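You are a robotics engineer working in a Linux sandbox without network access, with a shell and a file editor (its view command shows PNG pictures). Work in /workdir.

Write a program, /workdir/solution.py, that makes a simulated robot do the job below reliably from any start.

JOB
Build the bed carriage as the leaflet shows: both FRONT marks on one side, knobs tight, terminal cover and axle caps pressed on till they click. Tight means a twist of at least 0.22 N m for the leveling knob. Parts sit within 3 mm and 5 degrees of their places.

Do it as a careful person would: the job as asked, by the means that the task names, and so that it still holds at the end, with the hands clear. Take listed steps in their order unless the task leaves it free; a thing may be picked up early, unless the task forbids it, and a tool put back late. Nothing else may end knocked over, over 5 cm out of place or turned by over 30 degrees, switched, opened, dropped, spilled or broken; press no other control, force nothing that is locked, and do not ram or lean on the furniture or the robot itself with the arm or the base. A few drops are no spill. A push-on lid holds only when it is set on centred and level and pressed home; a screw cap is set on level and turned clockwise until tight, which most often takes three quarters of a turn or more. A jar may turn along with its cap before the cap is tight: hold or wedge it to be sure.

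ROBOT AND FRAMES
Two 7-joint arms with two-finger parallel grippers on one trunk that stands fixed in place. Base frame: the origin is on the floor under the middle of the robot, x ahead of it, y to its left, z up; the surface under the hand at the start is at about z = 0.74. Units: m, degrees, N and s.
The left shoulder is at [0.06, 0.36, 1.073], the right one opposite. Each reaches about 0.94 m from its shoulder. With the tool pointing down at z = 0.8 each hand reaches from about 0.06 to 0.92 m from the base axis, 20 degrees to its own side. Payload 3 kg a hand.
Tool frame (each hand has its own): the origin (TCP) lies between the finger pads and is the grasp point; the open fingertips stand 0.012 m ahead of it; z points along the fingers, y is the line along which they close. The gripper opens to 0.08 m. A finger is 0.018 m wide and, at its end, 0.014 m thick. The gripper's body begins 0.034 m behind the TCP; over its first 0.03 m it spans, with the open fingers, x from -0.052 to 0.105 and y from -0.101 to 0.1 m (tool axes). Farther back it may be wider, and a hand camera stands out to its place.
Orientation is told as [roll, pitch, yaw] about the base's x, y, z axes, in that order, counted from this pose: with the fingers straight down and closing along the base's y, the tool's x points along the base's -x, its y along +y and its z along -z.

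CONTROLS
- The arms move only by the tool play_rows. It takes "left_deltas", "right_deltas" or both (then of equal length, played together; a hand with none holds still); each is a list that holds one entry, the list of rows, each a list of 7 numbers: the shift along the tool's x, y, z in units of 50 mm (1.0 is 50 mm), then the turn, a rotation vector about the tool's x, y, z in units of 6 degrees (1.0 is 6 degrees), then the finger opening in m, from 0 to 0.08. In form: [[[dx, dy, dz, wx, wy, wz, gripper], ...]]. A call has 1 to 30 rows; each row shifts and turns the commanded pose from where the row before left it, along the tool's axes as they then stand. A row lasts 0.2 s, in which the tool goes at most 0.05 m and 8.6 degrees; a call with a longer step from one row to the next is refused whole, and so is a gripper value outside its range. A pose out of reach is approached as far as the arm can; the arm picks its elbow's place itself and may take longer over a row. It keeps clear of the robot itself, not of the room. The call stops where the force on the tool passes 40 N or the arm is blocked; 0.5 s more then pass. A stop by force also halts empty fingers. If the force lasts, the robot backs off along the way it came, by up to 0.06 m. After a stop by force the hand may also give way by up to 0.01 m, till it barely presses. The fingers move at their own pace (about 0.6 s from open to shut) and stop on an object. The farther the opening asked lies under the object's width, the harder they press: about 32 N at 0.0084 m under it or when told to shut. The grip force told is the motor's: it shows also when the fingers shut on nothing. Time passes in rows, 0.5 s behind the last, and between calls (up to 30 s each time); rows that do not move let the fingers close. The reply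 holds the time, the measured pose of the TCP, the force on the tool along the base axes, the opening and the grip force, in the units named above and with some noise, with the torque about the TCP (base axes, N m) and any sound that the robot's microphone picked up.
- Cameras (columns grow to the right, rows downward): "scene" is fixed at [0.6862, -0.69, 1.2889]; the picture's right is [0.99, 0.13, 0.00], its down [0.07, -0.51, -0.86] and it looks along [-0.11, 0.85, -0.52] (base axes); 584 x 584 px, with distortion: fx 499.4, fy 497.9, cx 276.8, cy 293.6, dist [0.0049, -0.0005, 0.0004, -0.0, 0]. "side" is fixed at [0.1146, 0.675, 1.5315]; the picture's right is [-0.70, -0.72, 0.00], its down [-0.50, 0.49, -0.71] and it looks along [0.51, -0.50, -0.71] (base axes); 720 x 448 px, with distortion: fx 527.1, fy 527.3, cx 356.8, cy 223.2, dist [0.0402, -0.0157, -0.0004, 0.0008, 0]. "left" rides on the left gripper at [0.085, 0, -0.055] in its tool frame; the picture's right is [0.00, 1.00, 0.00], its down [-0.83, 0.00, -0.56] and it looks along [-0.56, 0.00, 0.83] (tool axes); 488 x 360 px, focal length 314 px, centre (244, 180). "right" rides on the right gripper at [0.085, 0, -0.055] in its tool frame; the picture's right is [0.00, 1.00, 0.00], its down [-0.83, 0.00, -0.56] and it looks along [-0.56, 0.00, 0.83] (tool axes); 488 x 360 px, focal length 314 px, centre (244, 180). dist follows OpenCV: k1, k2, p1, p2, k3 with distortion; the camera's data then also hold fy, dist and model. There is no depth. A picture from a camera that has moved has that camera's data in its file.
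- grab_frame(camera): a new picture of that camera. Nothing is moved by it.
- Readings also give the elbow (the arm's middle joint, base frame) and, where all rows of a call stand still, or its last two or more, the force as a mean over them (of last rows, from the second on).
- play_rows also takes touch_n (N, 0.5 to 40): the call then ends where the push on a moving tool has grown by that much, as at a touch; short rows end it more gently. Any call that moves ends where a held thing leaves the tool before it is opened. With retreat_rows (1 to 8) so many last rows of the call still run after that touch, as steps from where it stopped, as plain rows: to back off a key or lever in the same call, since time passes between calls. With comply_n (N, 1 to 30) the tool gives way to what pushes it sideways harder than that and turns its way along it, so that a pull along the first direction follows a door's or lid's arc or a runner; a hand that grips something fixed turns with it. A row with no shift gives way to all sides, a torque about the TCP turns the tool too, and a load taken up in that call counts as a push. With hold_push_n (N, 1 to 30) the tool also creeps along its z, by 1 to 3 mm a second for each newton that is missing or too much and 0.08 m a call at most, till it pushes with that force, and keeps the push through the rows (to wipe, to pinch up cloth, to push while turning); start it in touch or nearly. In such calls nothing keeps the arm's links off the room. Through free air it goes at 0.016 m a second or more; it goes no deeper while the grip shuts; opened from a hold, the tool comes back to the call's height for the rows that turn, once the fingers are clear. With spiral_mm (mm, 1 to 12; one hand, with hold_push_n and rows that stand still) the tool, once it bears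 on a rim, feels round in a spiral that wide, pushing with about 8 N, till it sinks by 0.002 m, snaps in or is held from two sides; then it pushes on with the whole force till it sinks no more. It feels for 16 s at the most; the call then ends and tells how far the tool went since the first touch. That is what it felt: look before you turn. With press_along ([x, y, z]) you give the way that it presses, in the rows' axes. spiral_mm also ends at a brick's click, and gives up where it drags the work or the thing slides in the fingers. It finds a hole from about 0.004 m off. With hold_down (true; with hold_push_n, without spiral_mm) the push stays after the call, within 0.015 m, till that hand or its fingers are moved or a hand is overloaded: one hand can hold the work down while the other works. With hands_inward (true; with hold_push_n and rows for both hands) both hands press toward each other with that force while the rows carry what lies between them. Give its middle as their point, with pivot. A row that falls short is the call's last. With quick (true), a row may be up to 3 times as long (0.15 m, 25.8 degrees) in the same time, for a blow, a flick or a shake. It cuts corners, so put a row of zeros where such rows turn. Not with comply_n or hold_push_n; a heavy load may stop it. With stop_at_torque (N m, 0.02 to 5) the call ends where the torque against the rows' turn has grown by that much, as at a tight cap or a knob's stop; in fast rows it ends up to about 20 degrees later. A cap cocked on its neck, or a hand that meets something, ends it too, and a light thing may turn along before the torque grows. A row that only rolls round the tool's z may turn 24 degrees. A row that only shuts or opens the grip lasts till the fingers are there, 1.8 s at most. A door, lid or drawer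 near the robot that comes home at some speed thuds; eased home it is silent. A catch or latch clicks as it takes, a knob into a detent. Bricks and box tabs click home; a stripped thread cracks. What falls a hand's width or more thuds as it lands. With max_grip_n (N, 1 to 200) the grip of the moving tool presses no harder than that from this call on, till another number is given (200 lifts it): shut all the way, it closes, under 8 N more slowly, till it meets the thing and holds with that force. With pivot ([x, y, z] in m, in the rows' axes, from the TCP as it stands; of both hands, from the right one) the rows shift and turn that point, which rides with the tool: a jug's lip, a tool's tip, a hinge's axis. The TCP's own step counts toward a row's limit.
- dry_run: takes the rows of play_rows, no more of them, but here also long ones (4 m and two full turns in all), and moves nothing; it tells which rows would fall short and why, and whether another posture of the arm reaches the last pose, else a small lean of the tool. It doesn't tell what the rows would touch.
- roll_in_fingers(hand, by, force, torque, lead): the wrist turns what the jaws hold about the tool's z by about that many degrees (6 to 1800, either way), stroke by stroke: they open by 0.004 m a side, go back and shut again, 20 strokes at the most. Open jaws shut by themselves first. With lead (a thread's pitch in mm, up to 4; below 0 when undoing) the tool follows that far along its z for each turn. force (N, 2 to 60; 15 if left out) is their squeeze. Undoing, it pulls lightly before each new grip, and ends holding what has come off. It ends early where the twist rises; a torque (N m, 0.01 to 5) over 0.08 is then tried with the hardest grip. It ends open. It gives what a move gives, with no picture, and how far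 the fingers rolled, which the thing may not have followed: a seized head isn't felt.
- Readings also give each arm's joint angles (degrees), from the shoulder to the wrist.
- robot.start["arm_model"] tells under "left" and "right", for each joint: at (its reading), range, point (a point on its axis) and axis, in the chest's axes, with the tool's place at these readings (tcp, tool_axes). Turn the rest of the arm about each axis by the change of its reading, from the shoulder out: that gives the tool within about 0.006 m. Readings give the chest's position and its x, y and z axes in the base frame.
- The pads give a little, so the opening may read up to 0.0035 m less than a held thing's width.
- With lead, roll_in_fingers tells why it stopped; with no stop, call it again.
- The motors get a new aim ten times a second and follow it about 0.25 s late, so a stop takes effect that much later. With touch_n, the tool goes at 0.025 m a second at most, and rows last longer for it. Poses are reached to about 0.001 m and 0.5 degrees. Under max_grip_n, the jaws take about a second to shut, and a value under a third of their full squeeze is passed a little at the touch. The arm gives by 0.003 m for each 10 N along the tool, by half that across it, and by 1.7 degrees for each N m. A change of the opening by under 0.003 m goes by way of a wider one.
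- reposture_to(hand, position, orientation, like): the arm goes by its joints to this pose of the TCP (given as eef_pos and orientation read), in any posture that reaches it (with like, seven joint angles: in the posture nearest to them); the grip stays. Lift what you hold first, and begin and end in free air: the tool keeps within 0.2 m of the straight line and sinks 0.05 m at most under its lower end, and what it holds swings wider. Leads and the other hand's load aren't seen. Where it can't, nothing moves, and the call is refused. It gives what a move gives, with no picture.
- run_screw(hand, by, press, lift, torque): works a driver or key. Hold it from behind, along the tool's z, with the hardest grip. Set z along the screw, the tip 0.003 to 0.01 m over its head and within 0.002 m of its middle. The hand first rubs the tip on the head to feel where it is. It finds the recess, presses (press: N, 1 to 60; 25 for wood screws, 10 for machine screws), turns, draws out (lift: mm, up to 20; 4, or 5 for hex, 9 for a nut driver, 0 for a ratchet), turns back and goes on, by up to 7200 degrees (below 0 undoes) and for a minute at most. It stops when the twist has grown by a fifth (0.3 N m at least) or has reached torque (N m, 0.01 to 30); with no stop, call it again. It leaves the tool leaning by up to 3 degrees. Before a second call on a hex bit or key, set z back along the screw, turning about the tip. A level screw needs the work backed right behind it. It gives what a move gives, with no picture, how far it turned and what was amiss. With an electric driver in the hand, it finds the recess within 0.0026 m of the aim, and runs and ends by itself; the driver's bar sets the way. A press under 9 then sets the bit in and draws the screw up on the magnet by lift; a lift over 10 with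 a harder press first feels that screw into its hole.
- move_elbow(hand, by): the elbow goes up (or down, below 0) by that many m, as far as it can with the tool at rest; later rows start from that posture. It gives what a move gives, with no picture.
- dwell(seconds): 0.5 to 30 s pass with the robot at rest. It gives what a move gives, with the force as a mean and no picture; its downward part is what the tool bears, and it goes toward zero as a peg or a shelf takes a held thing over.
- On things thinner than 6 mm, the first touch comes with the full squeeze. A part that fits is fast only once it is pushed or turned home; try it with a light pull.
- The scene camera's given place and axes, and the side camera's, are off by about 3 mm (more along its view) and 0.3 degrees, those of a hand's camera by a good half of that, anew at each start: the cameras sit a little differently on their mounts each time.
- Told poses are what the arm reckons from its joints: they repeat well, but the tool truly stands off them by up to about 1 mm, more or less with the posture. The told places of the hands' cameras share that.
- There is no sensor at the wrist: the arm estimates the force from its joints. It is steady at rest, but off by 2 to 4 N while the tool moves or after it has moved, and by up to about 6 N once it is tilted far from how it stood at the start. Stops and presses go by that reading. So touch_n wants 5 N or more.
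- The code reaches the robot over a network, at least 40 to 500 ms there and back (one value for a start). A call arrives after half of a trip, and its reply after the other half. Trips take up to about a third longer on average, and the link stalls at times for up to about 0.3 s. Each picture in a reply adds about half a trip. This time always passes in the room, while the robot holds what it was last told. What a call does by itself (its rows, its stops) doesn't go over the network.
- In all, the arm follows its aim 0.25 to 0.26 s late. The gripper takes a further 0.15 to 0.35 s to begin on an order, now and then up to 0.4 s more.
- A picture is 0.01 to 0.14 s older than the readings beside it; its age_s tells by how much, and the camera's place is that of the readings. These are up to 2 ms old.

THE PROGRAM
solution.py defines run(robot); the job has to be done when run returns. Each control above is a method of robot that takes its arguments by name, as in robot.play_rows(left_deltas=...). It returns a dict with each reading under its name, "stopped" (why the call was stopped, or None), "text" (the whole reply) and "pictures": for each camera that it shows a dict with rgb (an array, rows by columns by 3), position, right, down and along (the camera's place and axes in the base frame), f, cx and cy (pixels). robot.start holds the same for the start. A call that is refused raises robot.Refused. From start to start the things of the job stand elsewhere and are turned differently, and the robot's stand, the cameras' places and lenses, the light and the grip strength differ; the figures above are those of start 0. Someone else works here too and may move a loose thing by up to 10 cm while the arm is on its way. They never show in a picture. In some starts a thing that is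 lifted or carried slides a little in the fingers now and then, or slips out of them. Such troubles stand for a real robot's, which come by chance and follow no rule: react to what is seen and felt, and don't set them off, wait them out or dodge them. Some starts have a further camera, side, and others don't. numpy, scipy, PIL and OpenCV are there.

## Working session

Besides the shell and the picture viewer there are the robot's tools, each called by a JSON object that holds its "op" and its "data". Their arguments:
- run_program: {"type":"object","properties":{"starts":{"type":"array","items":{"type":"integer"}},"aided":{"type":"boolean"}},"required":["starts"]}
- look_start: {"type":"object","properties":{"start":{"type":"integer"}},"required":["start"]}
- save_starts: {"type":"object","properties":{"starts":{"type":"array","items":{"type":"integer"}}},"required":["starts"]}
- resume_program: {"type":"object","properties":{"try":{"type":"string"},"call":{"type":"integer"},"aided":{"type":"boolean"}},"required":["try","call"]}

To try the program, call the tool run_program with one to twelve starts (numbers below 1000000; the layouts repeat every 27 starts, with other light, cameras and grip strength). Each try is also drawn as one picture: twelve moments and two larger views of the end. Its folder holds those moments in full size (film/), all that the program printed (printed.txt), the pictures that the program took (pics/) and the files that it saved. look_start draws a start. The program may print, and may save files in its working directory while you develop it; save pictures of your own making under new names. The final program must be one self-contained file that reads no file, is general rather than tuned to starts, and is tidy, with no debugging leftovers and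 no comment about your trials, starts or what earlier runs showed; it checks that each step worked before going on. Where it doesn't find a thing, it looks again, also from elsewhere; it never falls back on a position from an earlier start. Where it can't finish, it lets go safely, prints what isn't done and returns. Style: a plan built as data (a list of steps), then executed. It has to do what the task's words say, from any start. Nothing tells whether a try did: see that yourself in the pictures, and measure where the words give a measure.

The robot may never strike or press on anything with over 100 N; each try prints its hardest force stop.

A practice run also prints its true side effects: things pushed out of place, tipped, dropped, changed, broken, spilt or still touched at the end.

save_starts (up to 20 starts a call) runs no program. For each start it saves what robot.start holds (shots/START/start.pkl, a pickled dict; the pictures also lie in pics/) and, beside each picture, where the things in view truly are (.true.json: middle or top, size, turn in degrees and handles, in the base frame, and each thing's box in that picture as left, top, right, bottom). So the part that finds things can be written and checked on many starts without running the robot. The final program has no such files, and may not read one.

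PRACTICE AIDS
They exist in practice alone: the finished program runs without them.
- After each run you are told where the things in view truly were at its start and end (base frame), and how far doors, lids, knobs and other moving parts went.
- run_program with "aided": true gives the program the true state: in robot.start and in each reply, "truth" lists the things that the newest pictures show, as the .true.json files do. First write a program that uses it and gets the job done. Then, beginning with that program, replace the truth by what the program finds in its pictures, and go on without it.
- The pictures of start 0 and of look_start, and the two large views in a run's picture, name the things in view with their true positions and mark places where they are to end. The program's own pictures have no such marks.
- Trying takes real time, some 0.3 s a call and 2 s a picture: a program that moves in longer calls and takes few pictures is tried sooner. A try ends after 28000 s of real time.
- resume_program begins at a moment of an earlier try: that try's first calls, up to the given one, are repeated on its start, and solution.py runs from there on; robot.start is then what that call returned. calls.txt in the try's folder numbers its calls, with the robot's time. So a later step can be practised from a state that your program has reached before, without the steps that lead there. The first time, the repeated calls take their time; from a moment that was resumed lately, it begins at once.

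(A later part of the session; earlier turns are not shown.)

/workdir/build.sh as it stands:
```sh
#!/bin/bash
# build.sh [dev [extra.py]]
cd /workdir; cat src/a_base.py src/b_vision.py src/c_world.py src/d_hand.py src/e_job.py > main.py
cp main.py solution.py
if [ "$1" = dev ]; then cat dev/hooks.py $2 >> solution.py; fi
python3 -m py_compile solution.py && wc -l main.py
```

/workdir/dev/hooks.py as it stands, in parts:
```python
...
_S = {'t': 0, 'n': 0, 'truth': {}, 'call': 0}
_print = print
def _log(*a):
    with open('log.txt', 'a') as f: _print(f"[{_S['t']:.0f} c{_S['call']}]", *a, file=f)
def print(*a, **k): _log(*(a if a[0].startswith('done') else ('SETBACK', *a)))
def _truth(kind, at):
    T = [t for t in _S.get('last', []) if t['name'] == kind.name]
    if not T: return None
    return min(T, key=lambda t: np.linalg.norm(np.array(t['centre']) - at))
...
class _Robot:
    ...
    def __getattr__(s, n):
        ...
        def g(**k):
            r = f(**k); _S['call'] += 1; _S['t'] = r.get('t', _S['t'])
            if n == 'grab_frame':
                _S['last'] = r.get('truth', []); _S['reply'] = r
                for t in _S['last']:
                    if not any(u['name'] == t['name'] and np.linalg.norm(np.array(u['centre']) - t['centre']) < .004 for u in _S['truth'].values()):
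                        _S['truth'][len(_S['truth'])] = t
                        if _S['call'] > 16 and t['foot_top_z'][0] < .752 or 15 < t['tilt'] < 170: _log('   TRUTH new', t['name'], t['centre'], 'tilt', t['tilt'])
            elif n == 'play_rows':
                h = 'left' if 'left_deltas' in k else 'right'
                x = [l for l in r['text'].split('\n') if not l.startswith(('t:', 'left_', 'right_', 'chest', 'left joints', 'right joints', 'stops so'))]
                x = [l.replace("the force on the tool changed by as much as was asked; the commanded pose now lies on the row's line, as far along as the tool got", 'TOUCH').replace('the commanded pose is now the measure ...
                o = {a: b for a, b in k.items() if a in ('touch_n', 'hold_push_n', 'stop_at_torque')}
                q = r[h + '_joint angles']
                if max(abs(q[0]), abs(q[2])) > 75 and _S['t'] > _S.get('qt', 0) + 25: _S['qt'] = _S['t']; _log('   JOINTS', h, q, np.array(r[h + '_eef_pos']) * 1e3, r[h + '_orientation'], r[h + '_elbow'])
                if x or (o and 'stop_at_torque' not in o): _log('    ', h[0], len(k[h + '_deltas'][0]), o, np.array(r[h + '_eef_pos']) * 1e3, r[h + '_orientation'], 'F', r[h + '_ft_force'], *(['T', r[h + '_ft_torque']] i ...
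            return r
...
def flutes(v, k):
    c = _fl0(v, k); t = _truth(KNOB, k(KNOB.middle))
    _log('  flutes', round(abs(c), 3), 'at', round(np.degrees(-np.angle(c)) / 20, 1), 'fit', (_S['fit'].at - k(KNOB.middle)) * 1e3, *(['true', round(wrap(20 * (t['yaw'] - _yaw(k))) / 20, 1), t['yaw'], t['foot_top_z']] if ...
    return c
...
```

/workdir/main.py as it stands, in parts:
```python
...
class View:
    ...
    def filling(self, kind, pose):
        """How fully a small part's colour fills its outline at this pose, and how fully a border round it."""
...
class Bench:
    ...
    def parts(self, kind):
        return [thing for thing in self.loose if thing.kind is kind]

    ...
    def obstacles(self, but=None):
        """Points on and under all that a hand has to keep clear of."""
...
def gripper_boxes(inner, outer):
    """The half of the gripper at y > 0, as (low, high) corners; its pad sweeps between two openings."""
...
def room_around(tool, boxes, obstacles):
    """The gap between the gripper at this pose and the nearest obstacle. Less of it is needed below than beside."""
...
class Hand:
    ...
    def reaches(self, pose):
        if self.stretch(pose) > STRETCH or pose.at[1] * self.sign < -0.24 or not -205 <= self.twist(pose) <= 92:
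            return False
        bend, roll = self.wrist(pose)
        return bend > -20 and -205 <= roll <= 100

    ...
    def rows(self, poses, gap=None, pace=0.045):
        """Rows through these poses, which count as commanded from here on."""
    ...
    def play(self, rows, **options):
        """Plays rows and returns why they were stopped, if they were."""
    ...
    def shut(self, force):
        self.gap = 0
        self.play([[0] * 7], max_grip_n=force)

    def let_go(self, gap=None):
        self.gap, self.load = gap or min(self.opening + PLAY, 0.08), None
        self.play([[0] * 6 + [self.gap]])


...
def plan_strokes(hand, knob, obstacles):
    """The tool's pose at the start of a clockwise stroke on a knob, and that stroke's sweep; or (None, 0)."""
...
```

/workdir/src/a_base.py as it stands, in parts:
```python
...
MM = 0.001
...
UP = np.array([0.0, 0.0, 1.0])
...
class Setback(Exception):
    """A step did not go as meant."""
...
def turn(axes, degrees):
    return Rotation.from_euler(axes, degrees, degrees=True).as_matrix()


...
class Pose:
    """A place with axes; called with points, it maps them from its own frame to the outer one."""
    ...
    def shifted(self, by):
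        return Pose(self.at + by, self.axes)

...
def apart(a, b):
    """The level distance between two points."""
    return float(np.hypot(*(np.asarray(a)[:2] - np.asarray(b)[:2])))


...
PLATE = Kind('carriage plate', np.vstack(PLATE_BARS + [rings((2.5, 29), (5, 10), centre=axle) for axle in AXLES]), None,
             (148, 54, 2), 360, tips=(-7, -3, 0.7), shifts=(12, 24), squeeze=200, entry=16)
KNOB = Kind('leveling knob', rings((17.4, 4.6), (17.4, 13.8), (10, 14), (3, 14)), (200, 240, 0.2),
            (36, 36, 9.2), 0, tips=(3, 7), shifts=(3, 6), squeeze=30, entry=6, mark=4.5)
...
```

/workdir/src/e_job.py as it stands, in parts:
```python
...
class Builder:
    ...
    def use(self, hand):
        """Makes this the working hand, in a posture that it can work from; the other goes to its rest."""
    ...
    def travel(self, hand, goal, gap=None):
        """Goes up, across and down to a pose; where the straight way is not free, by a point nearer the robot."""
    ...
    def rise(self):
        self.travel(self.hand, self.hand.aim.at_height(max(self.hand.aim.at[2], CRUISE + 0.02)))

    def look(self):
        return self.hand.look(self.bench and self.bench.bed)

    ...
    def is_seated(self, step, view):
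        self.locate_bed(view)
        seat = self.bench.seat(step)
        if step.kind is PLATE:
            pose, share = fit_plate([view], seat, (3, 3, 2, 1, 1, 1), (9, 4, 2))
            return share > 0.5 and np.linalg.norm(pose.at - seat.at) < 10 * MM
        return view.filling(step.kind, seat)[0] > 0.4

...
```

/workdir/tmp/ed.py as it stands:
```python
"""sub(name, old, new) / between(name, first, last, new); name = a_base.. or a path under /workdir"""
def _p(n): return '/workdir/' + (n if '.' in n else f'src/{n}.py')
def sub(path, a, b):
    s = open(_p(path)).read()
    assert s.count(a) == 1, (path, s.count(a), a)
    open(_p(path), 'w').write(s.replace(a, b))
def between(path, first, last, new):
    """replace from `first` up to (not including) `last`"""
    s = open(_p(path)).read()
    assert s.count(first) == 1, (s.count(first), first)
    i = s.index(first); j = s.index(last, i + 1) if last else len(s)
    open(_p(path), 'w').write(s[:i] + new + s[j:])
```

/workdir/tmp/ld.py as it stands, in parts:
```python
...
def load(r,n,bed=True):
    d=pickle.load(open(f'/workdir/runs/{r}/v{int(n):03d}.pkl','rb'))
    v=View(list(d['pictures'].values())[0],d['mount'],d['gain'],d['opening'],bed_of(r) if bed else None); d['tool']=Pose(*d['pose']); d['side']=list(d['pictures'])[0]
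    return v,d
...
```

```bash
cd /workdir/tmp; cat > e1.py <<'EOF'
from ed import *
sub('e_job', "view.filling(step.kind, seat)[0] > 0.4", "view.filling(step.kind, seat)[0] > (0.35 if step.kind.clicks else 0.6)")
sub('dev/hooks.py', "                h = 'left' if 'left_deltas' in k else 'right'\n", "                h = 'left' if 'left_deltas' in k else 'right'; _S['Tz'] = r[h + '_ft_torque'][2]; _S['grip'] = r[h + '_grasp_force']\n")
sub('dev/hooks.py', "_S['reply'].get(list(_S['reply']['pictures'])[0] + '_ft_torque', [0] * 3)[2], 'grip', _S['reply'].get(list(_S['reply']['pictures'])[0] + '_grasp_force'))", "_S['Tz'], 'grip', _S['grip'])")
sub('dev/hooks.py', "def print(*a, **k): _log(", "def print(*a, **k): a[0].startswith('stopped') and _print(a[0][:90]); _log(")
EOF
python3 e1.py; cat > ../dev/drops3.py <<'EOF'

# ---- dev: on near beds no tightening, but parts are let fall onto or beside their like; on far beds an audit of the knobs
_tr0, _ti0, _pk0, _wd0 = Builder.travel, Builder.tighten, Builder.pick, Builder.withdraw
_rng = np.random.default_rng()
def _easy(s): return s.bench is not None and s.bench.bed.at[0] < EASY
EASY = 0.735
def _pick(s, t):
    r = _pk0(s, t); k = t.thing.kind
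    _S['drop'] = r and _easy(s) and k is not PLATE and _rng.random() < 0.45 and _S.get('drops', 0) < 6 and _S.get(k.name, 0) < 2; return r
def _travel(s, hand, goal, gap=None):
    if hand.load and _S.get('drop'):
        _S['drop'] = False; kind = hand.load.kind
        near = [t for t in (s.bench.parts(kind) or s.bench.loose) if t.known and t.kind is not PLATE and t.pose.at[0] > s.bench.bed.at[0] - 0.13]
        if near:
            t = min(near, key=lambda t: apart(t.pose.at, hand.aim.at)); a = _rng.uniform(0, 6.3)
            at = t.pose.at + np.array([np.cos(a), np.sin(a), 0]) * kind.size[0] * MM * _rng.uniform(0.5, 1.1)
            P = hand.aim.shifted(at - (hand.aim * hand.load.pose).at + _rng.uniform(0.03, 0.06) * UP)
            if hand.reaches(P) and room_around(P, gripper_boxes(0, 0.06), s.bench.obstacles()) > 4 * MM:
                _S['drops'] = _S.get('drops', 0) + 1; _S[kind.name] = _S.get(kind.name, 0) + 1
                _tr0(s, hand, P); hand.let_go()
                raise Setback(f'LET FALL {kind.name} at {P.at * 1e3}')
    return _tr0(s, hand, goal, gap)
Builder.pick, Builder.travel = _pick, _travel
Builder.tighten = lambda s, step: None if _easy(s) else _ti0(s, step)
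def _audit(s):
    for seat, knob in s.bench.mounted.items():
        if knob.kind is not KNOB or _easy(s): continue
        hand, start, sweep = max(((hand, *plan_strokes(hand, knob.pose.at, s.bench.obstacles(but=knob))) for hand in s.hands), key=lambda plan: min(plan[2], 60) + (plan[0] is s.hand))
        s.travel(s.use(hand), start, 0.045); hand.shut(30); out = []
        for k in range(8):
            s.look(); t = _truth(KNOB, knob.middle); out.append((_S['Tz'], t and t['yaw']))
            hand.play(hand.rows([Pose(start.at, turn('z', -1.0 * (k + 1) ** 1.3) @ start.axes)]))
        _log('  AUDIT', seat, _S['grip'], out); hand.let_go(0.045); s.rise()
def _withdraw(s):
    try: _audit(s)
    except Exception: _log(_tb.format_exc())
    _wd0(s)
Builder.withdraw = _withdraw
EOF
cd ..; ./build.sh dev dev/drops3.py; python3 - <<'EOF'
import glob,json,pickle
import re
for l in range(27):
    import os
    f=f'/workdir/shots/{l}/start.pkl'
print(sorted(os.listdir('/workdir/shots'),key=int))
EOF
for r in runs/01[489]_start*; do s=${r##*start}; echo -n "$((s%27)):$(grep -m1 -oP '\] bed \[\K\d+' $r/log.txt) "; done
```

```text
1538 main.py
['0', '1', '2', '3', '4', '5', '6', '7', '8', '9', '10', '11', '12', '13', '14', '15', '16', '17', '18', '19', '20', '21', '22', '23', '24', '25', '26']
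11:709 12:809 14:611 16:762 17:659 19:610 21:711 22:610 26:760 3:759 9:759 12:807 14:610 15:759 16:761 17:660 19:609 20:759 22:611 23:608 0:660 1:610 2:660 4:710 5:659 6:709 7:607 8:659 10:710 13:711 18:659 20:760 
```

{"op": "run_program", "data": {"starts": [135,136,137,139,140,141,143,145,148,147,150,155], "aided": true}}

```text
start 135: the program ran to its end; ended at 1451 s after 716 calls; force stops 0; side effects: none; picture: runs/021_start135/film.png
truly, at the start (base frame, m): silicone spacer middle [0.753, 0.239, 0.749], turned 87.0 degrees; silicone spacer middle [0.797, 0.241, 0.749], turned -135.0 degrees; silicone spacer middle [0.629, 0.594, 0.749], turned 165.0 degrees; carriage plate middle [0.679, 0.487, 0.767], turned 43.0 degrees; guide wheel middle [0.794, 0.039, 0.745], turned -63.0 degrees; guide wheel middle [0.689, -0.263, 0.745], turned 87.0 degrees; guide wheel middle [0.511, 0.08, 0.745], turned 117.0 degrees; terminal cover middle [0.678, 0.271, 0.747], turned 21.0 degrees; leveling knob middle [0.542, -0.084, 0.747], turned -101.0 degrees; leveling knob middle [0.527, -0.191, 0.747], turned -110.0 degrees; leveling knob middle [0.653, -0.035, 0.747], turned 169.0 degrees; leveling knob middle [0.605, -0.154, 0.747], turned -169.0 degrees; axle cap middle [0.605, -0.064, 0.747], turned -61.0 degrees; axle cap middle [0.702, -0.058, 0.747], turned -74.0 degrees; axle cap middle [0.789, -0.177, 0.747], turned -118.0 degrees; heated bed middle [0.66, 0.11, 0.768], turned -90.0 degrees
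truly, at the end (base frame, m): silicone spacer middle [0.599, 0.043, 0.762], turned 88.0 degrees; silicone spacer middle [0.598, 0.179, 0.762], turned 49.0 degrees; silicone spacer middle [0.723, 0.179, 0.762], turned -150.0 degrees; silicone spacer middle [0.722, 0.043, 0.762], turned 33.0 degrees; carriage plate middle [0.661, 0.111, 0.785], turned -90.0 degrees; guide wheel middle [0.634, 0.131, 0.786], turned 56.0 degrees; guide wheel middle [0.661, 0.091, 0.786], turned 116.0 degrees; guide wheel middle [0.688, 0.131, 0.786], turned 147.0 degrees; terminal cover middle [0.73, 0.11, 0.76], turned -90.0 degrees; leveling knob middle [0.599, 0.042, 0.788], turned -131.0 degrees; leveling knob middle [0.723, 0.042, 0.788], turned -94.0 degrees; leveling knob middle [0.599, 0.178, 0.788], turned -101.0 degrees; leveling knob middle [0.723, 0.178, 0.788], turned -139.0 degrees; axle cap middle [0.688, 0.131, 0.799], turned -63.0 degrees; axle cap middle [0.634, 0.131, 0.799], turned -15.0 degrees; axle cap middle [0.661, 0.091, 0.799], turned -103.0 degrees

start 136: the program ran to its end; ended at 849 s after 504 calls; force stops 0; side effects: none; picture: runs/021_start136/film.png
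truly, at the start (base frame, m): silicone spacer middle [0.628, 0.064, 0.749], turned -39.0 degrees; silicone spacer middle [0.493, 0.041, 0.749], turned -113.0 degrees; silicone spacer middle [0.43, -0.146, 0.749], turned -87.0 degrees; silicone spacer middle [0.5, 0.317, 0.749], turned 169.0 degrees; carriage plate middle [0.579, 0.235, 0.77], turned 44.0 degrees; guide wheel middle [0.623, -0.407, 0.745], turned -27.0 degrees; guide wheel middle [0.484, -0.068, 0.745], turned 140.0 degrees; guide wheel middle [0.542, -0.475, 0.745], turned -120.0 degrees; terminal cover middle [0.455, -0.019, 0.747], turned -24.0 degrees; leveling knob middle [0.467, -0.194, 0.747], turned -106.0 degrees; leveling knob middle [0.469, -0.362, 0.747], turned -118.0 degrees; leveling knob middle [0.544, -0.264, 0.747], turned -73.0 degrees; leveling knob middle [0.553, -0.363, 0.747], turned -118.0 degrees; axle cap middle [0.62, -0.31, 0.747], turned -59.0 degrees; axle cap middle [0.636, -0.228, 0.747], turned -74.0 degrees; axle cap middle [0.736, -0.369, 0.747], turned -74.0 degrees
truly, at the end (base frame, m): silicone spacer middle [0.547, -0.022, 0.762], turned 77.0 degrees; silicone spacer middle [0.547, -0.157, 0.762], turned -68.0 degrees; silicone spacer middle [0.672, -0.021, 0.762], turned -87.0 degrees; silicone spacer middle [0.672, -0.158, 0.762], turned -146.0 degrees; carriage plate middle [0.61, -0.089, 0.785], turned -90.0 degrees; guide wheel middle [0.637, -0.069, 0.786], turned 4.0 degrees; guide wheel middle [0.583, -0.069, 0.786], turned -175.0 degrees; guide wheel middle [0.61, -0.109, 0.786], turned -143.0 degrees; terminal cover middle [0.679, -0.09, 0.76], turned -90.0 degrees; leveling knob middle [0.548, -0.022, 0.788], turned 146.0 degrees; leveling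 knob middle [0.548, -0.158, 0.788], turned -101.0 degrees; leveling knob middle [0.672, -0.158, 0.788], turned -73.0 degrees; leveling knob middle [0.672, -0.022, 0.788], turned -87.0 degrees; axle cap middle [0.61, -0.109, 0.799], turned -30.0 degrees; axle cap middle [0.637, -0.069, 0.799], turned -60.0 degrees; axle cap middle [0.583, -0.069, 0.799], turned -58.0 degrees

start 137: the program ran to its end; ended at 472 s after 343 calls; force stops 0; side effects: bc cover on the floor; picture: runs/021_start137/film.png
truly, at the start (base frame, m): silicone spacer middle [0.511, 0.036, 0.749], turned 136.0 degrees; silicone spacer middle [0.825, 0.124, 0.749], turned -143.0 degrees; silicone spacer middle [0.552, 0.216, 0.749], turned 0.0 degrees; silicone spacer middle [0.583, 0.173, 0.749], turned -20.0 degrees; carriage plate middle [0.676, 0.372, 0.764], turned 113.0 degrees; guide wheel middle [0.558, -0.205, 0.745], turned -41.0 degrees; guide wheel middle [0.537, -0.019, 0.745], turned -139.0 degrees; guide wheel middle [0.784, -0.175, 0.745], turned -81.0 degrees; terminal cover middle [0.52, 0.099, 0.747], turned -108.0 degrees; leveling knob middle [0.504, -0.178, 0.747], turned -90.0 degrees; leveling knob middle [0.659, -0.261, 0.747], turned -86.0 degrees; leveling knob middle [0.512, -0.097, 0.747], turned -116.0 degrees; leveling knob middle [0.648, -0.199, 0.747], turned -121.0 degrees; axle cap middle [0.818, -0.066, 0.747], turned -63.0 degrees; axle cap middle [0.74, -0.168, 0.747], turned 107.0 degrees; axle cap middle [0.689, -0.328, 0.747], turned -112.0 degrees
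truly, at the end (base frame, m): silicone spacer middle [0.511, 0.036, 0.749], turned 136.0 degrees; silicone spacer middle [0.825, 0.124, 0.749], turned -143.0 degrees; silicone spacer middle [0.552, 0.216, 0.749], turned 0.0 degrees; silicone spacer middle [0.583, 0.173, 0.749], turned -20.0 degrees; carriage plate middle [0.671, 0.286, 0.772], turned -90.0 degrees; guide wheel middle [0.558, -0.205, 0.745], turned -41.0 degrees; guide wheel middle [0.537, -0.019, 0.745], turned -139.0 degrees; guide wheel middle [0.784, -0.175, 0.745], turned -81.0 degrees; terminal cover middle [0.561, -0.573, 0.01], turned -4.0 degrees; leveling knob middle [0.504, -0.178, 0.747], turned -90.0 degrees; leveling knob middle [0.659, -0.261, 0.747], turned -86.0 degrees; leveling knob middle [0.512, -0.097, 0.747], turned -116.0 degrees; leveling knob middle [0.648, -0.199, 0.747], turned -121.0 degrees; axle cap middle [0.818, -0.066, 0.747], turned -63.0 degrees; axle cap middle [0.74, -0.168, 0.747], turned 107.0 degrees; axle cap middle [0.689, -0.328, 0.747], turned -112.0 degrees
stopped, because it could not mount the terminal cover at (69, 0); not done: mount the ter

start 139: the program ran to its end; ended at 803 s after 387 calls; force stops 0; side effects: none; picture: runs/021_start139/film.png
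truly, at the start (base frame, m): silicone spacer middle [0.568, 0.233, 0.749], turned -69.0 degrees; silicone spacer middle [0.607, -0.067, 0.749], turned -44.0 degrees; silicone spacer middle [0.716, 0.196, 0.749], turned -142.0 degrees; silicone spacer middle [0.879, 0.338, 0.749], turned -15.0 degrees; carriage plate middle [0.612, 0.445, 0.764], turned 176.0 degrees; guide wheel middle [0.841, -0.118, 0.745], turned 123.0 degrees; guide wheel middle [0.704, -0.298, 0.745], turned -156.0 degrees; guide wheel middle [0.551, 0.068, 0.745], turned 35.0 degrees; terminal cover middle [0.67, 0.21, 0.747], turned 84.0 degrees; leveling knob middle [0.561, -0.096, 0.747], turned -87.0 degrees; leveling knob middle [0.59, -0.23, 0.747], turned -74.0 degrees; leveling knob middle [0.651, -0.118, 0.747], turned -51.0 degrees; leveling knob middle [0.666, -0.206, 0.747], turned -126.0 degrees; axle cap middle [0.857, -0.031, 0.747], turned -87.0 degrees; axle cap middle [0.801, -0.082, 0.747], turned -98.0 degrees; axle cap middle [0.733, -0.192, 0.747], turned 91.0 degrees
truly, at the end (base frame, m): silicone spacer middle [0.648, -0.009, 0.762], turned -84.0 degrees; silicone spacer middle [0.772, -0.008, 0.762], turned -17.0 degrees; silicone spacer middle [0.773, 0.128, 0.762], turned -143.0 degrees; silicone spacer middle [0.648, 0.128, 0.762], turned -45.0 degrees; carriage plate middle [0.711, 0.059, 0.785], turned -90.0 degrees; guide wheel middle [0.683, 0.079, 0.786], turned 176.0 degrees; guide wheel middle [0.711, 0.039, 0.786], turned -126.0 degrees; guide wheel middle [0.737, 0.08, 0.786], turned 113.0 degrees; terminal cover middle [0.779, 0.06, 0.76], turned 90.0 degrees; leveling knob middle [0.772, -0.008, 0.788], turned -72.0 degrees; leveling knob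 middle [0.648, 0.128, 0.788], turned -44.0 degrees; leveling knob middle [0.772, 0.128, 0.788], turned -36.0 degrees; leveling knob middle [0.648, -0.008, 0.788], turned -107.0 degrees; axle cap middle [0.737, 0.079, 0.799], turned -5.0 degrees; axle cap middle [0.683, 0.079, 0.799], turned -67.0 degrees; axle cap middle [0.711, 0.039, 0.799], turned 151.0 degrees

start 140: the program ran to its end; ended at 922 s after 496 calls; force stops 0; side effects: none; picture: runs/021_start140/film.png
truly, at the start (base frame, m): silicone spacer middle [0.499, 0.335, 0.749], turned -96.0 degrees; silicone spacer middle [0.789, 0.198, 0.749], turned 149.0 degrees; silicone spacer middle [0.493, 0.454, 0.749], turned 29.0 degrees; silicone spacer middle [0.683, 0.477, 0.749], turned 147.0 degrees; carriage plate middle [0.649, 0.342, 0.772], turned 26.0 degrees; guide wheel middle [0.512, 0.218, 0.745], turned -24.0 degrees; guide wheel middle [0.514, -0.038, 0.745], turned -112.0 degrees; guide wheel middle [0.683, -0.336, 0.745], turned -123.0 degrees; terminal cover middle [0.511, 0.154, 0.747], turned 93.0 degrees; leveling knob middle [0.523, -0.135, 0.747], turned -74.0 degrees; leveling knob middle [0.519, -0.197, 0.747], turned -89.0 degrees; leveling knob middle [0.582, -0.086, 0.747], turned -80.0 degrees; leveling knob middle [0.678, -0.244, 0.747], turned 94.0 degrees; axle cap middle [0.675, -0.143, 0.747], turned -115.0 degrees; axle cap middle [0.624, -0.155, 0.747], turned -105.0 degrees; axle cap middle [0.713, -0.198, 0.747], turned -81.0 degrees
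truly, at the end (base frame, m): silicone spacer middle [0.722, -0.008, 0.762], turned -110.0 degrees; silicone spacer middle [0.598, 0.129, 0.762], turned -45.0 degrees; silicone spacer middle [0.723, 0.128, 0.762], turned -1.0 degrees; silicone spacer middle [0.598, -0.008, 0.762], turned -179.0 degrees; carriage plate middle [0.659, 0.061, 0.785], turned -90.0 degrees; guide wheel middle [0.632, 0.081, 0.786], turned -75.0 degrees; guide wheel middle [0.659, 0.041, 0.786], turned -106.0 degrees; guide wheel middle [0.686, 0.081, 0.786], turned -89.0 degrees; terminal cover middle [0.729, 0.06, 0.76], turned 90.0 degrees; leveling knob middle [0.722, -0.008, 0.788], turned -59.0 degrees; leveling knob middle [0.598, -0.008, 0.788], turned -74.0 degrees; leveling knob middle [0.722, 0.128, 0.788], turned -50.0 degrees; leveling knob middle [0.598, 0.128, 0.788], turned 124.0 degrees; axle cap middle [0.686, 0.081, 0.799], turned -102.0 degrees; axle cap middle [0.632, 0.081, 0.799], turned -161.0 degrees; axle cap middle [0.659, 0.041, 0.799], turned -66.0 degrees

start 141: the program ran to its end; ended at 845 s after 401 calls; force stops 0; side effects: none; picture: runs/021_start141/film.png
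truly, at the start (base frame, m): silicone spacer middle [0.609, 0.058, 0.749], turned -147.0 degrees; silicone spacer middle [0.559, -0.194, 0.749], turned -51.0 degrees; silicone spacer middle [0.559, 0.324, 0.749], turned -93.0 degrees; silicone spacer middle [0.551, 0.244, 0.749], turned 16.0 degrees; carriage plate middle [0.695, 0.194, 0.772], turned -72.0 degrees; guide wheel middle [0.56, -0.112, 0.745], turned -36.0 degrees; guide wheel middle [0.583, -0.445, 0.745], turned -22.0 degrees; guide wheel middle [0.745, -0.251, 0.745], turned 22.0 degrees; terminal cover middle [0.556, 0.012, 0.747], turned 23.0 degrees; leveling knob middle [0.553, -0.276, 0.747], turned -84.0 degrees; leveling knob middle [0.574, -0.341, 0.747], turned -99.0 degrees; leveling knob middle [0.687, -0.26, 0.747], turned 171.0 degrees; leveling knob middle [0.668, -0.379, 0.747], turned -85.0 degrees; axle cap middle [0.85, -0.22, 0.747], turned -111.0 degrees; axle cap middle [0.863, -0.334, 0.747], turned -103.0 degrees; axle cap middle [0.812, -0.269, 0.747], turned -55.0 degrees
truly, at the end (base frame, m): silicone spacer middle [0.773, -0.022, 0.762], turned -147.0 degrees; silicone spacer middle [0.773, -0.158, 0.762], turned -51.0 degrees; silicone spacer middle [0.648, -0.021, 0.762], turned -124.0 degrees; silicone spacer middle [0.648, -0.158, 0.762], turned -15.0 degrees; carriage plate middle [0.711, -0.089, 0.785], turned -90.0 degrees; guide wheel middle [0.738, -0.069, 0.786], turned -37.0 degrees; guide wheel middle [0.711, -0.109, 0.786], turned 18.0 degrees; guide wheel middle [0.683, -0.069, 0.786], turned 96.0 degrees; terminal cover middle [0.779, -0.09, 0.76], turned -90.0 degrees; leveling knob middle [0.772, -0.158, 0.788], turned -84.0 degrees; leveling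 knob middle [0.772, -0.022, 0.788], turned -69.0 degrees; leveling knob middle [0.648, -0.158, 0.788], turned 176.0 degrees; leveling knob middle [0.648, -0.022, 0.788], turned -108.0 degrees; axle cap middle [0.684, -0.069, 0.799], turned -66.0 degrees; axle cap middle [0.711, -0.109, 0.799], turned 152.0 degrees; axle cap middle [0.738, -0.069, 0.799], turned -40.0 degrees

start 143: the program ran to its end; ended at 462 s after 250 calls; force stops 0; side effects: none; picture: runs/021_start143/film.png
truly, at the start (base frame, m): silicone spacer middle [0.512, 0.064, 0.749], turned -172.0 degrees; silicone spacer middle [0.483, 0.347, 0.749], turned -114.0 degrees; silicone spacer middle [0.519, 0.195, 0.749], turned -12.0 degrees; silicone spacer middle [0.562, 0.34, 0.749], turned -100.0 degrees; carriage plate middle [0.708, 0.319, 0.772], turned 52.0 degrees; guide wheel middle [0.693, -0.346, 0.745], turned 27.0 degrees; guide wheel middle [0.514, 0.009, 0.745], turned -37.0 degrees; guide wheel middle [0.864, -0.129, 0.745], turned 52.0 degrees; terminal cover middle [0.519, 0.147, 0.747], turned -1.0 degrees; leveling knob middle [0.501, -0.078, 0.747], turned -9.0 degrees; leveling knob middle [0.643, -0.268, 0.747], turned -94.0 degrees; leveling knob middle [0.555, -0.134, 0.747], turned -82.0 degrees; leveling knob middle [0.653, -0.172, 0.747], turned -58.0 degrees; axle cap middle [0.628, -0.112, 0.747], turned -81.0 degrees; axle cap middle [0.646, -0.224, 0.747], turned -85.0 degrees; axle cap middle [0.729, -0.201, 0.747], turned -79.0 degrees
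truly, at the end (base frame, m): silicone spacer middle [0.722, -0.008, 0.762], turned -170.0 degrees; silicone spacer middle [0.597, 0.127, 0.762], turned -147.0 degrees; silicone spacer middle [0.598, -0.009, 0.762], turned -25.0 degrees; silicone spacer middle [0.721, 0.128, 0.762], turned -116.0 degrees; carriage plate middle [0.659, 0.059, 0.785], turned -90.0 degrees; guide wheel middle [0.659, 0.039, 0.786], turned 57.0 degrees; guide wheel middle [0.686, 0.079, 0.786], turned -23.0 degrees; guide wheel middle [0.632, 0.079, 0.786], turned 85.0 degrees; terminal cover middle [0.729, 0.06, 0.76], turned 89.0 degrees; leveling knob middle [0.722, 0.128, 0.788], turned 22.0 degrees; leveling knob middle [0.598, 0.128, 0.788], turned -79.0 degrees; leveling knob middle [0.722, -0.008, 0.788], turned -66.0 degrees; leveling knob middle [0.598, -0.008, 0.788], turned -43.0 degrees; axle cap middle [0.659, 0.039, 0.799], turned -96.0 degrees; axle cap middle [0.632, 0.079, 0.799], turned -70.0 degrees; axle cap middle [0.686, 0.079, 0.799], turned -50.0 degrees

start 145: the program ran to its end; ended at 1521 s after 755 calls; force stops 0; side effects: none; picture: runs/021_start145/film.png
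truly, at the start (base frame, m): silicone spacer middle [0.826, 0.231, 0.749], turned 16.0 degrees; silicone spacer middle [0.693, 0.201, 0.749], turned -172.0 degrees; silicone spacer middle [0.736, 0.196, 0.749], turned 87.0 degrees; silicone spacer middle [0.649, 0.189, 0.749], turned -162.0 degrees; carriage plate middle [0.66, 0.49, 0.754], turned 76.0 degrees; guide wheel middle [0.706, -0.297, 0.745], turned -153.0 degrees; guide wheel middle [0.758, -0.267, 0.745], turned -54.0 degrees; guide wheel middle [0.742, -0.111, 0.745], turned -46.0 degrees; terminal cover middle [0.582, 0.178, 0.747], turned 10.0 degrees; leveling knob middle [0.57, -0.063, 0.747], turned -81.0 degrees; leveling knob middle [0.595, -0.194, 0.747], turned -100.0 degrees; leveling knob middle [0.579, -0.136, 0.747], turned -103.0 degrees; leveling knob middle [0.701, -0.187, 0.747], turned -100.0 degrees; axle cap middle [0.845, -0.017, 0.747], turned -100.0 degrees; axle cap middle [0.67, -0.123, 0.747], turned -119.0 degrees; axle cap middle [0.852, -0.216, 0.747], turned -119.0 degrees
truly, at the end (base frame, m): silicone spacer middle [0.772, 0.128, 0.762], turned 0.0 degrees; silicone spacer middle [0.647, -0.007, 0.762], turned -127.0 degrees; silicone spacer middle [0.648, 0.129, 0.762], turned 94.0 degrees; silicone spacer middle [0.772, -0.007, 0.762], turned -130.0 degrees; carriage plate middle [0.71, 0.061, 0.785], turned -90.0 degrees; guide wheel middle [0.683, 0.081, 0.786], turned 178.0 degrees; guide wheel middle [0.737, 0.081, 0.786], turned -24.0 degrees; guide wheel middle [0.71, 0.041, 0.786], turned -19.0 degrees; terminal cover middle [0.779, 0.06, 0.76], turned 90.0 degrees; leveling knob middle [0.772, 0.128, 0.788], turned -63.0 degrees; leveling knob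 middle [0.772, -0.008, 0.788], turned -85.0 degrees; leveling knob middle [0.648, -0.008, 0.788], turned -134.0 degrees; leveling knob middle [0.648, 0.128, 0.788], turned -84.0 degrees; axle cap middle [0.71, 0.041, 0.799], turned 64.0 degrees; axle cap middle [0.737, 0.081, 0.799], turned -103.0 degrees; axle cap middle [0.683, 0.081, 0.799], turned -103.0 degrees

start 148: the program ran to its end; ended at 1241 s after 563 calls; force stops 0; side effects: none; picture: runs/021_start148/film.png
truly, at the start (base frame, m): silicone spacer middle [0.633, 0.489, 0.749], turned -43.0 degrees; silicone spacer middle [0.701, 0.197, 0.749], turned -65.0 degrees; silicone spacer middle [0.793, 0.173, 0.749], turned -166.0 degrees; silicone spacer middle [0.656, 0.232, 0.749], turned 96.0 degrees; carriage plate middle [0.616, 0.351, 0.766], turned -91.0 degrees; guide wheel middle [0.744, -0.095, 0.745], turned -123.0 degrees; guide wheel middle [0.653, -0.318, 0.745], turned -78.0 degrees; guide wheel middle [0.828, -0.208, 0.745], turned 161.0 degrees; terminal cover middle [0.605, 0.187, 0.747], turned 22.0 degrees; leveling knob middle [0.552, -0.081, 0.747], turned -73.0 degrees; leveling knob middle [0.593, -0.162, 0.747], turned -96.0 degrees; leveling knob middle [0.668, -0.123, 0.747], turned 29.0 degrees; leveling knob middle [0.668, -0.223, 0.747], turned -65.0 degrees; axle cap middle [0.798, -0.119, 0.747], turned -67.0 degrees; axle cap middle [0.796, -0.076, 0.747], turned -76.0 degrees; axle cap middle [0.745, -0.177, 0.747], turned -117.0 degrees
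truly, at the end (base frame, m): silicone spacer middle [0.773, -0.008, 0.762], turned -57.0 degrees; silicone spacer middle [0.773, 0.128, 0.762], turned -64.0 degrees; silicone spacer middle [0.649, -0.007, 0.762], turned -137.0 degrees; silicone spacer middle [0.648, 0.129, 0.762], turned -143.0 degrees; carriage plate middle [0.711, 0.061, 0.785], turned -90.0 degrees; guide wheel middle [0.739, 0.081, 0.786], turned -106.0 degrees; guide wheel middle [0.684, 0.081, 0.786], turned -162.0 degrees; guide wheel middle [0.711, 0.041, 0.786], turned -166.0 degrees; terminal cover middle [0.78, 0.06, 0.76], turned 90.0 degrees; leveling knob middle [0.648, -0.008, 0.788], turned -57.0 degrees; leveling knob middle [0.772, -0.008, 0.788], turned -81.0 degrees; leveling knob middle [0.773, 0.128, 0.788], turned 44.0 degrees; leveling knob middle [0.649, 0.128, 0.788], turned -50.0 degrees; axle cap middle [0.738, 0.081, 0.799], turned -22.0 degrees; axle cap middle [0.711, 0.041, 0.799], turned 132.0 degrees; axle cap middle [0.684, 0.081, 0.799], turned -142.0 degrees

start 147: the program ran to its end; ended at 1746 s after 816 calls; force stops 0; side effects: none; picture: runs/021_start147/film.png
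truly, at the start (base frame, m): silicone spacer middle [0.662, 0.166, 0.749], turned 142.0 degrees; silicone spacer middle [0.664, 0.236, 0.749], turned 118.0 degrees; silicone spacer middle [0.79, 0.378, 0.749], turned -138.0 degrees; silicone spacer middle [0.673, 0.309, 0.749], turned 119.0 degrees; carriage plate middle [0.808, 0.242, 0.772], turned 110.0 degrees; guide wheel middle [0.648, -0.033, 0.745], turned -124.0 degrees; guide wheel middle [0.626, -0.126, 0.745], turned -176.0 degrees; guide wheel middle [0.754, -0.178, 0.745], turned 37.0 degrees; terminal cover middle [0.673, 0.056, 0.747], turned -151.0 degrees; leveling knob middle [0.701, -0.128, 0.747], turned -95.0 degrees; leveling knob middle [0.785, -0.31, 0.747], turned -27.0 degrees; leveling knob middle [0.695, -0.202, 0.747], turned -69.0 degrees; leveling knob middle [0.762, -0.232, 0.747], turned -96.0 degrees; axle cap middle [0.862, -0.155, 0.747], turned -65.0 degrees; axle cap middle [0.873, -0.194, 0.747], turned -81.0 degrees; axle cap middle [0.811, -0.192, 0.747], turned 141.0 degrees
truly, at the end (base frame, m): silicone spacer middle [0.873, 0.077, 0.762], turned -42.0 degrees; silicone spacer middle [0.872, -0.058, 0.762], turned 115.0 degrees; silicone spacer middle [0.749, -0.059, 0.762], turned -169.0 degrees; silicone spacer middle [0.749, 0.078, 0.762], turned 87.0 degrees; carriage plate middle [0.811, 0.01, 0.785], turned -90.0 degrees; guide wheel middle [0.784, 0.03, 0.786], turned -94.0 degrees; guide wheel middle [0.839, 0.03, 0.786], turned -160.0 degrees; guide wheel middle [0.811, -0.01, 0.786], turned 8.0 degrees; terminal cover middle [0.879, 0.01, 0.76], turned -90.0 degrees; leveling knob middle [0.872, 0.078, 0.783], turned -176.0 degrees; leveling knob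 middle [0.748, -0.058, 0.783], turned -39.0 degrees; leveling knob middle [0.872, -0.058, 0.783], turned 69.0 degrees; leveling knob middle [0.748, 0.078, 0.783], turned -149.0 degrees; axle cap middle [0.811, -0.01, 0.798], turned -65.0 degrees; axle cap middle [0.784, 0.03, 0.798], turned -96.0 degrees; axle cap middle [0.838, 0.03, 0.798], turned -129.0 degrees

start 150: the program ran to its end; ended at 1090 s after 590 calls; force stops 0; side effects: none; picture: runs/021_start150/film.png
truly, at the start (base frame, m): silicone spacer middle [0.65, -0.073, 0.749], turned -81.0 degrees; silicone spacer middle [0.699, 0.433, 0.749], turned 144.0 degrees; silicone spacer middle [0.633, 0.266, 0.749], turned 144.0 degrees; silicone spacer middle [0.81, 0.43, 0.749], turned 129.0 degrees; carriage plate middle [0.742, 0.284, 0.772], turned -106.0 degrees; guide wheel middle [0.672, -0.269, 0.745], turned -180.0 degrees; guide wheel middle [0.6, 0.111, 0.745], turned -151.0 degrees; guide wheel middle [0.782, -0.109, 0.745], turned 153.0 degrees; terminal cover middle [0.687, 0.214, 0.747], turned 69.0 degrees; leveling knob middle [0.6, -0.032, 0.747], turned -99.0 degrees; leveling knob middle [0.64, -0.139, 0.747], turned -110.0 degrees; leveling knob middle [0.718, -0.124, 0.747], turned -95.0 degrees; leveling knob middle [0.774, -0.246, 0.747], turned -122.0 degrees; axle cap middle [0.779, -0.069, 0.747], turned -84.0 degrees; axle cap middle [0.834, -0.094, 0.747], turned -147.0 degrees; axle cap middle [0.825, -0.141, 0.747], turned -59.0 degrees
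truly, at the end (base frame, m): silicone spacer middle [0.821, -0.008, 0.762], turned -97.0 degrees; silicone spacer middle [0.699, 0.128, 0.762], turned 129.0 degrees; silicone spacer middle [0.698, -0.008, 0.762], turned 128.0 degrees; silicone spacer middle [0.822, 0.127, 0.762], turned 114.0 degrees; carriage plate middle [0.76, 0.06, 0.785], turned -90.0 degrees; guide wheel middle [0.733, 0.08, 0.786], turned -150.0 degrees; guide wheel middle [0.787, 0.08, 0.786], turned -121.0 degrees; guide wheel middle [0.76, 0.04, 0.786], turned 107.0 degrees; terminal cover middle [0.829, 0.059, 0.76], turned 89.0 degrees; leveling knob middle [0.822, 0.127, 0.783], turned -124.0 degrees; leveling knob middle [0.698, -0.008, 0.783], turned -135.0 degrees; leveling knob middle [0.822, -0.009, 0.783], turned 176.0 degrees; leveling knob middle [0.698, 0.128, 0.783], turned -135.0 degrees; axle cap middle [0.76, 0.04, 0.798], turned -159.0 degrees; axle cap middle [0.733, 0.08, 0.798], turned 153.0 degrees; axle cap middle [0.787, 0.08, 0.798], turned -44.0 degrees

start 155: the program ran to its end; ended at 1159 s after 569 calls; force stops 0; side effects: none; picture: runs/021_start155/film.png
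truly, at the start (base frame, m): silicone spacer middle [0.617, 0.269, 0.749], turned 164.0 degrees; silicone spacer middle [0.656, 0.39, 0.749], turned 85.0 degrees; silicone spacer middle [0.63, 0.445, 0.749], turned 150.0 degrees; silicone spacer middle [0.839, 0.17, 0.749], turned 173.0 degrees; carriage plate middle [0.721, 0.51, 0.754], turned 167.0 degrees; guide wheel middle [0.716, -0.296, 0.745], turned -71.0 degrees; guide wheel middle [0.581, -0.107, 0.745], turned -134.0 degrees; guide wheel middle [0.796, -0.287, 0.745], turned 102.0 degrees; terminal cover middle [0.627, -0.024, 0.747], turned 9.0 degrees; leveling knob middle [0.65, -0.128, 0.747], turned -83.0 degrees; leveling knob middle [0.631, -0.294, 0.747], turned -82.0 degrees; leveling knob middle [0.784, -0.224, 0.747], turned -98.0 degrees; leveling knob middle [0.704, -0.213, 0.747], turned 66.0 degrees; axle cap middle [0.837, -0.14, 0.747], turned -119.0 degrees; axle cap middle [0.74, -0.141, 0.747], turned -110.0 degrees; axle cap middle [0.804, -0.177, 0.747], turned -112.0 degrees
truly, at the end (base frame, m): silicone spacer middle [0.822, -0.058, 0.762], turned -29.0 degrees; silicone spacer middle [0.697, -0.058, 0.762], turned 52.0 degrees; silicone spacer middle [0.698, 0.078, 0.762], turned 121.0 degrees; silicone spacer middle [0.822, 0.078, 0.762], turned 158.0 degrees; carriage plate middle [0.759, 0.01, 0.785], turned -90.0 degrees; guide wheel middle [0.732, 0.03, 0.786], turned -77.0 degrees; guide wheel middle [0.786, 0.03, 0.786], turned -119.0 degrees; guide wheel middle [0.759, -0.01, 0.786], turned 134.0 degrees; terminal cover middle [0.829, 0.01, 0.76], turned 90.0 degrees; leveling knob middle [0.822, 0.078, 0.783], turned -65.0 degrees; leveling knob middle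 [0.698, 0.078, 0.783], turned -114.0 degrees; leveling knob middle [0.822, -0.058, 0.783], turned -140.0 degrees; leveling knob middle [0.698, -0.058, 0.783], turned 41.0 degrees; axle cap middle [0.732, 0.03, 0.798], turned -135.0 degrees; axle cap middle [0.759, -0.01, 0.798], turned -66.0 degrees; axle cap middle [0.786, 0.03, 0.798], turned -97.0 degrees
```

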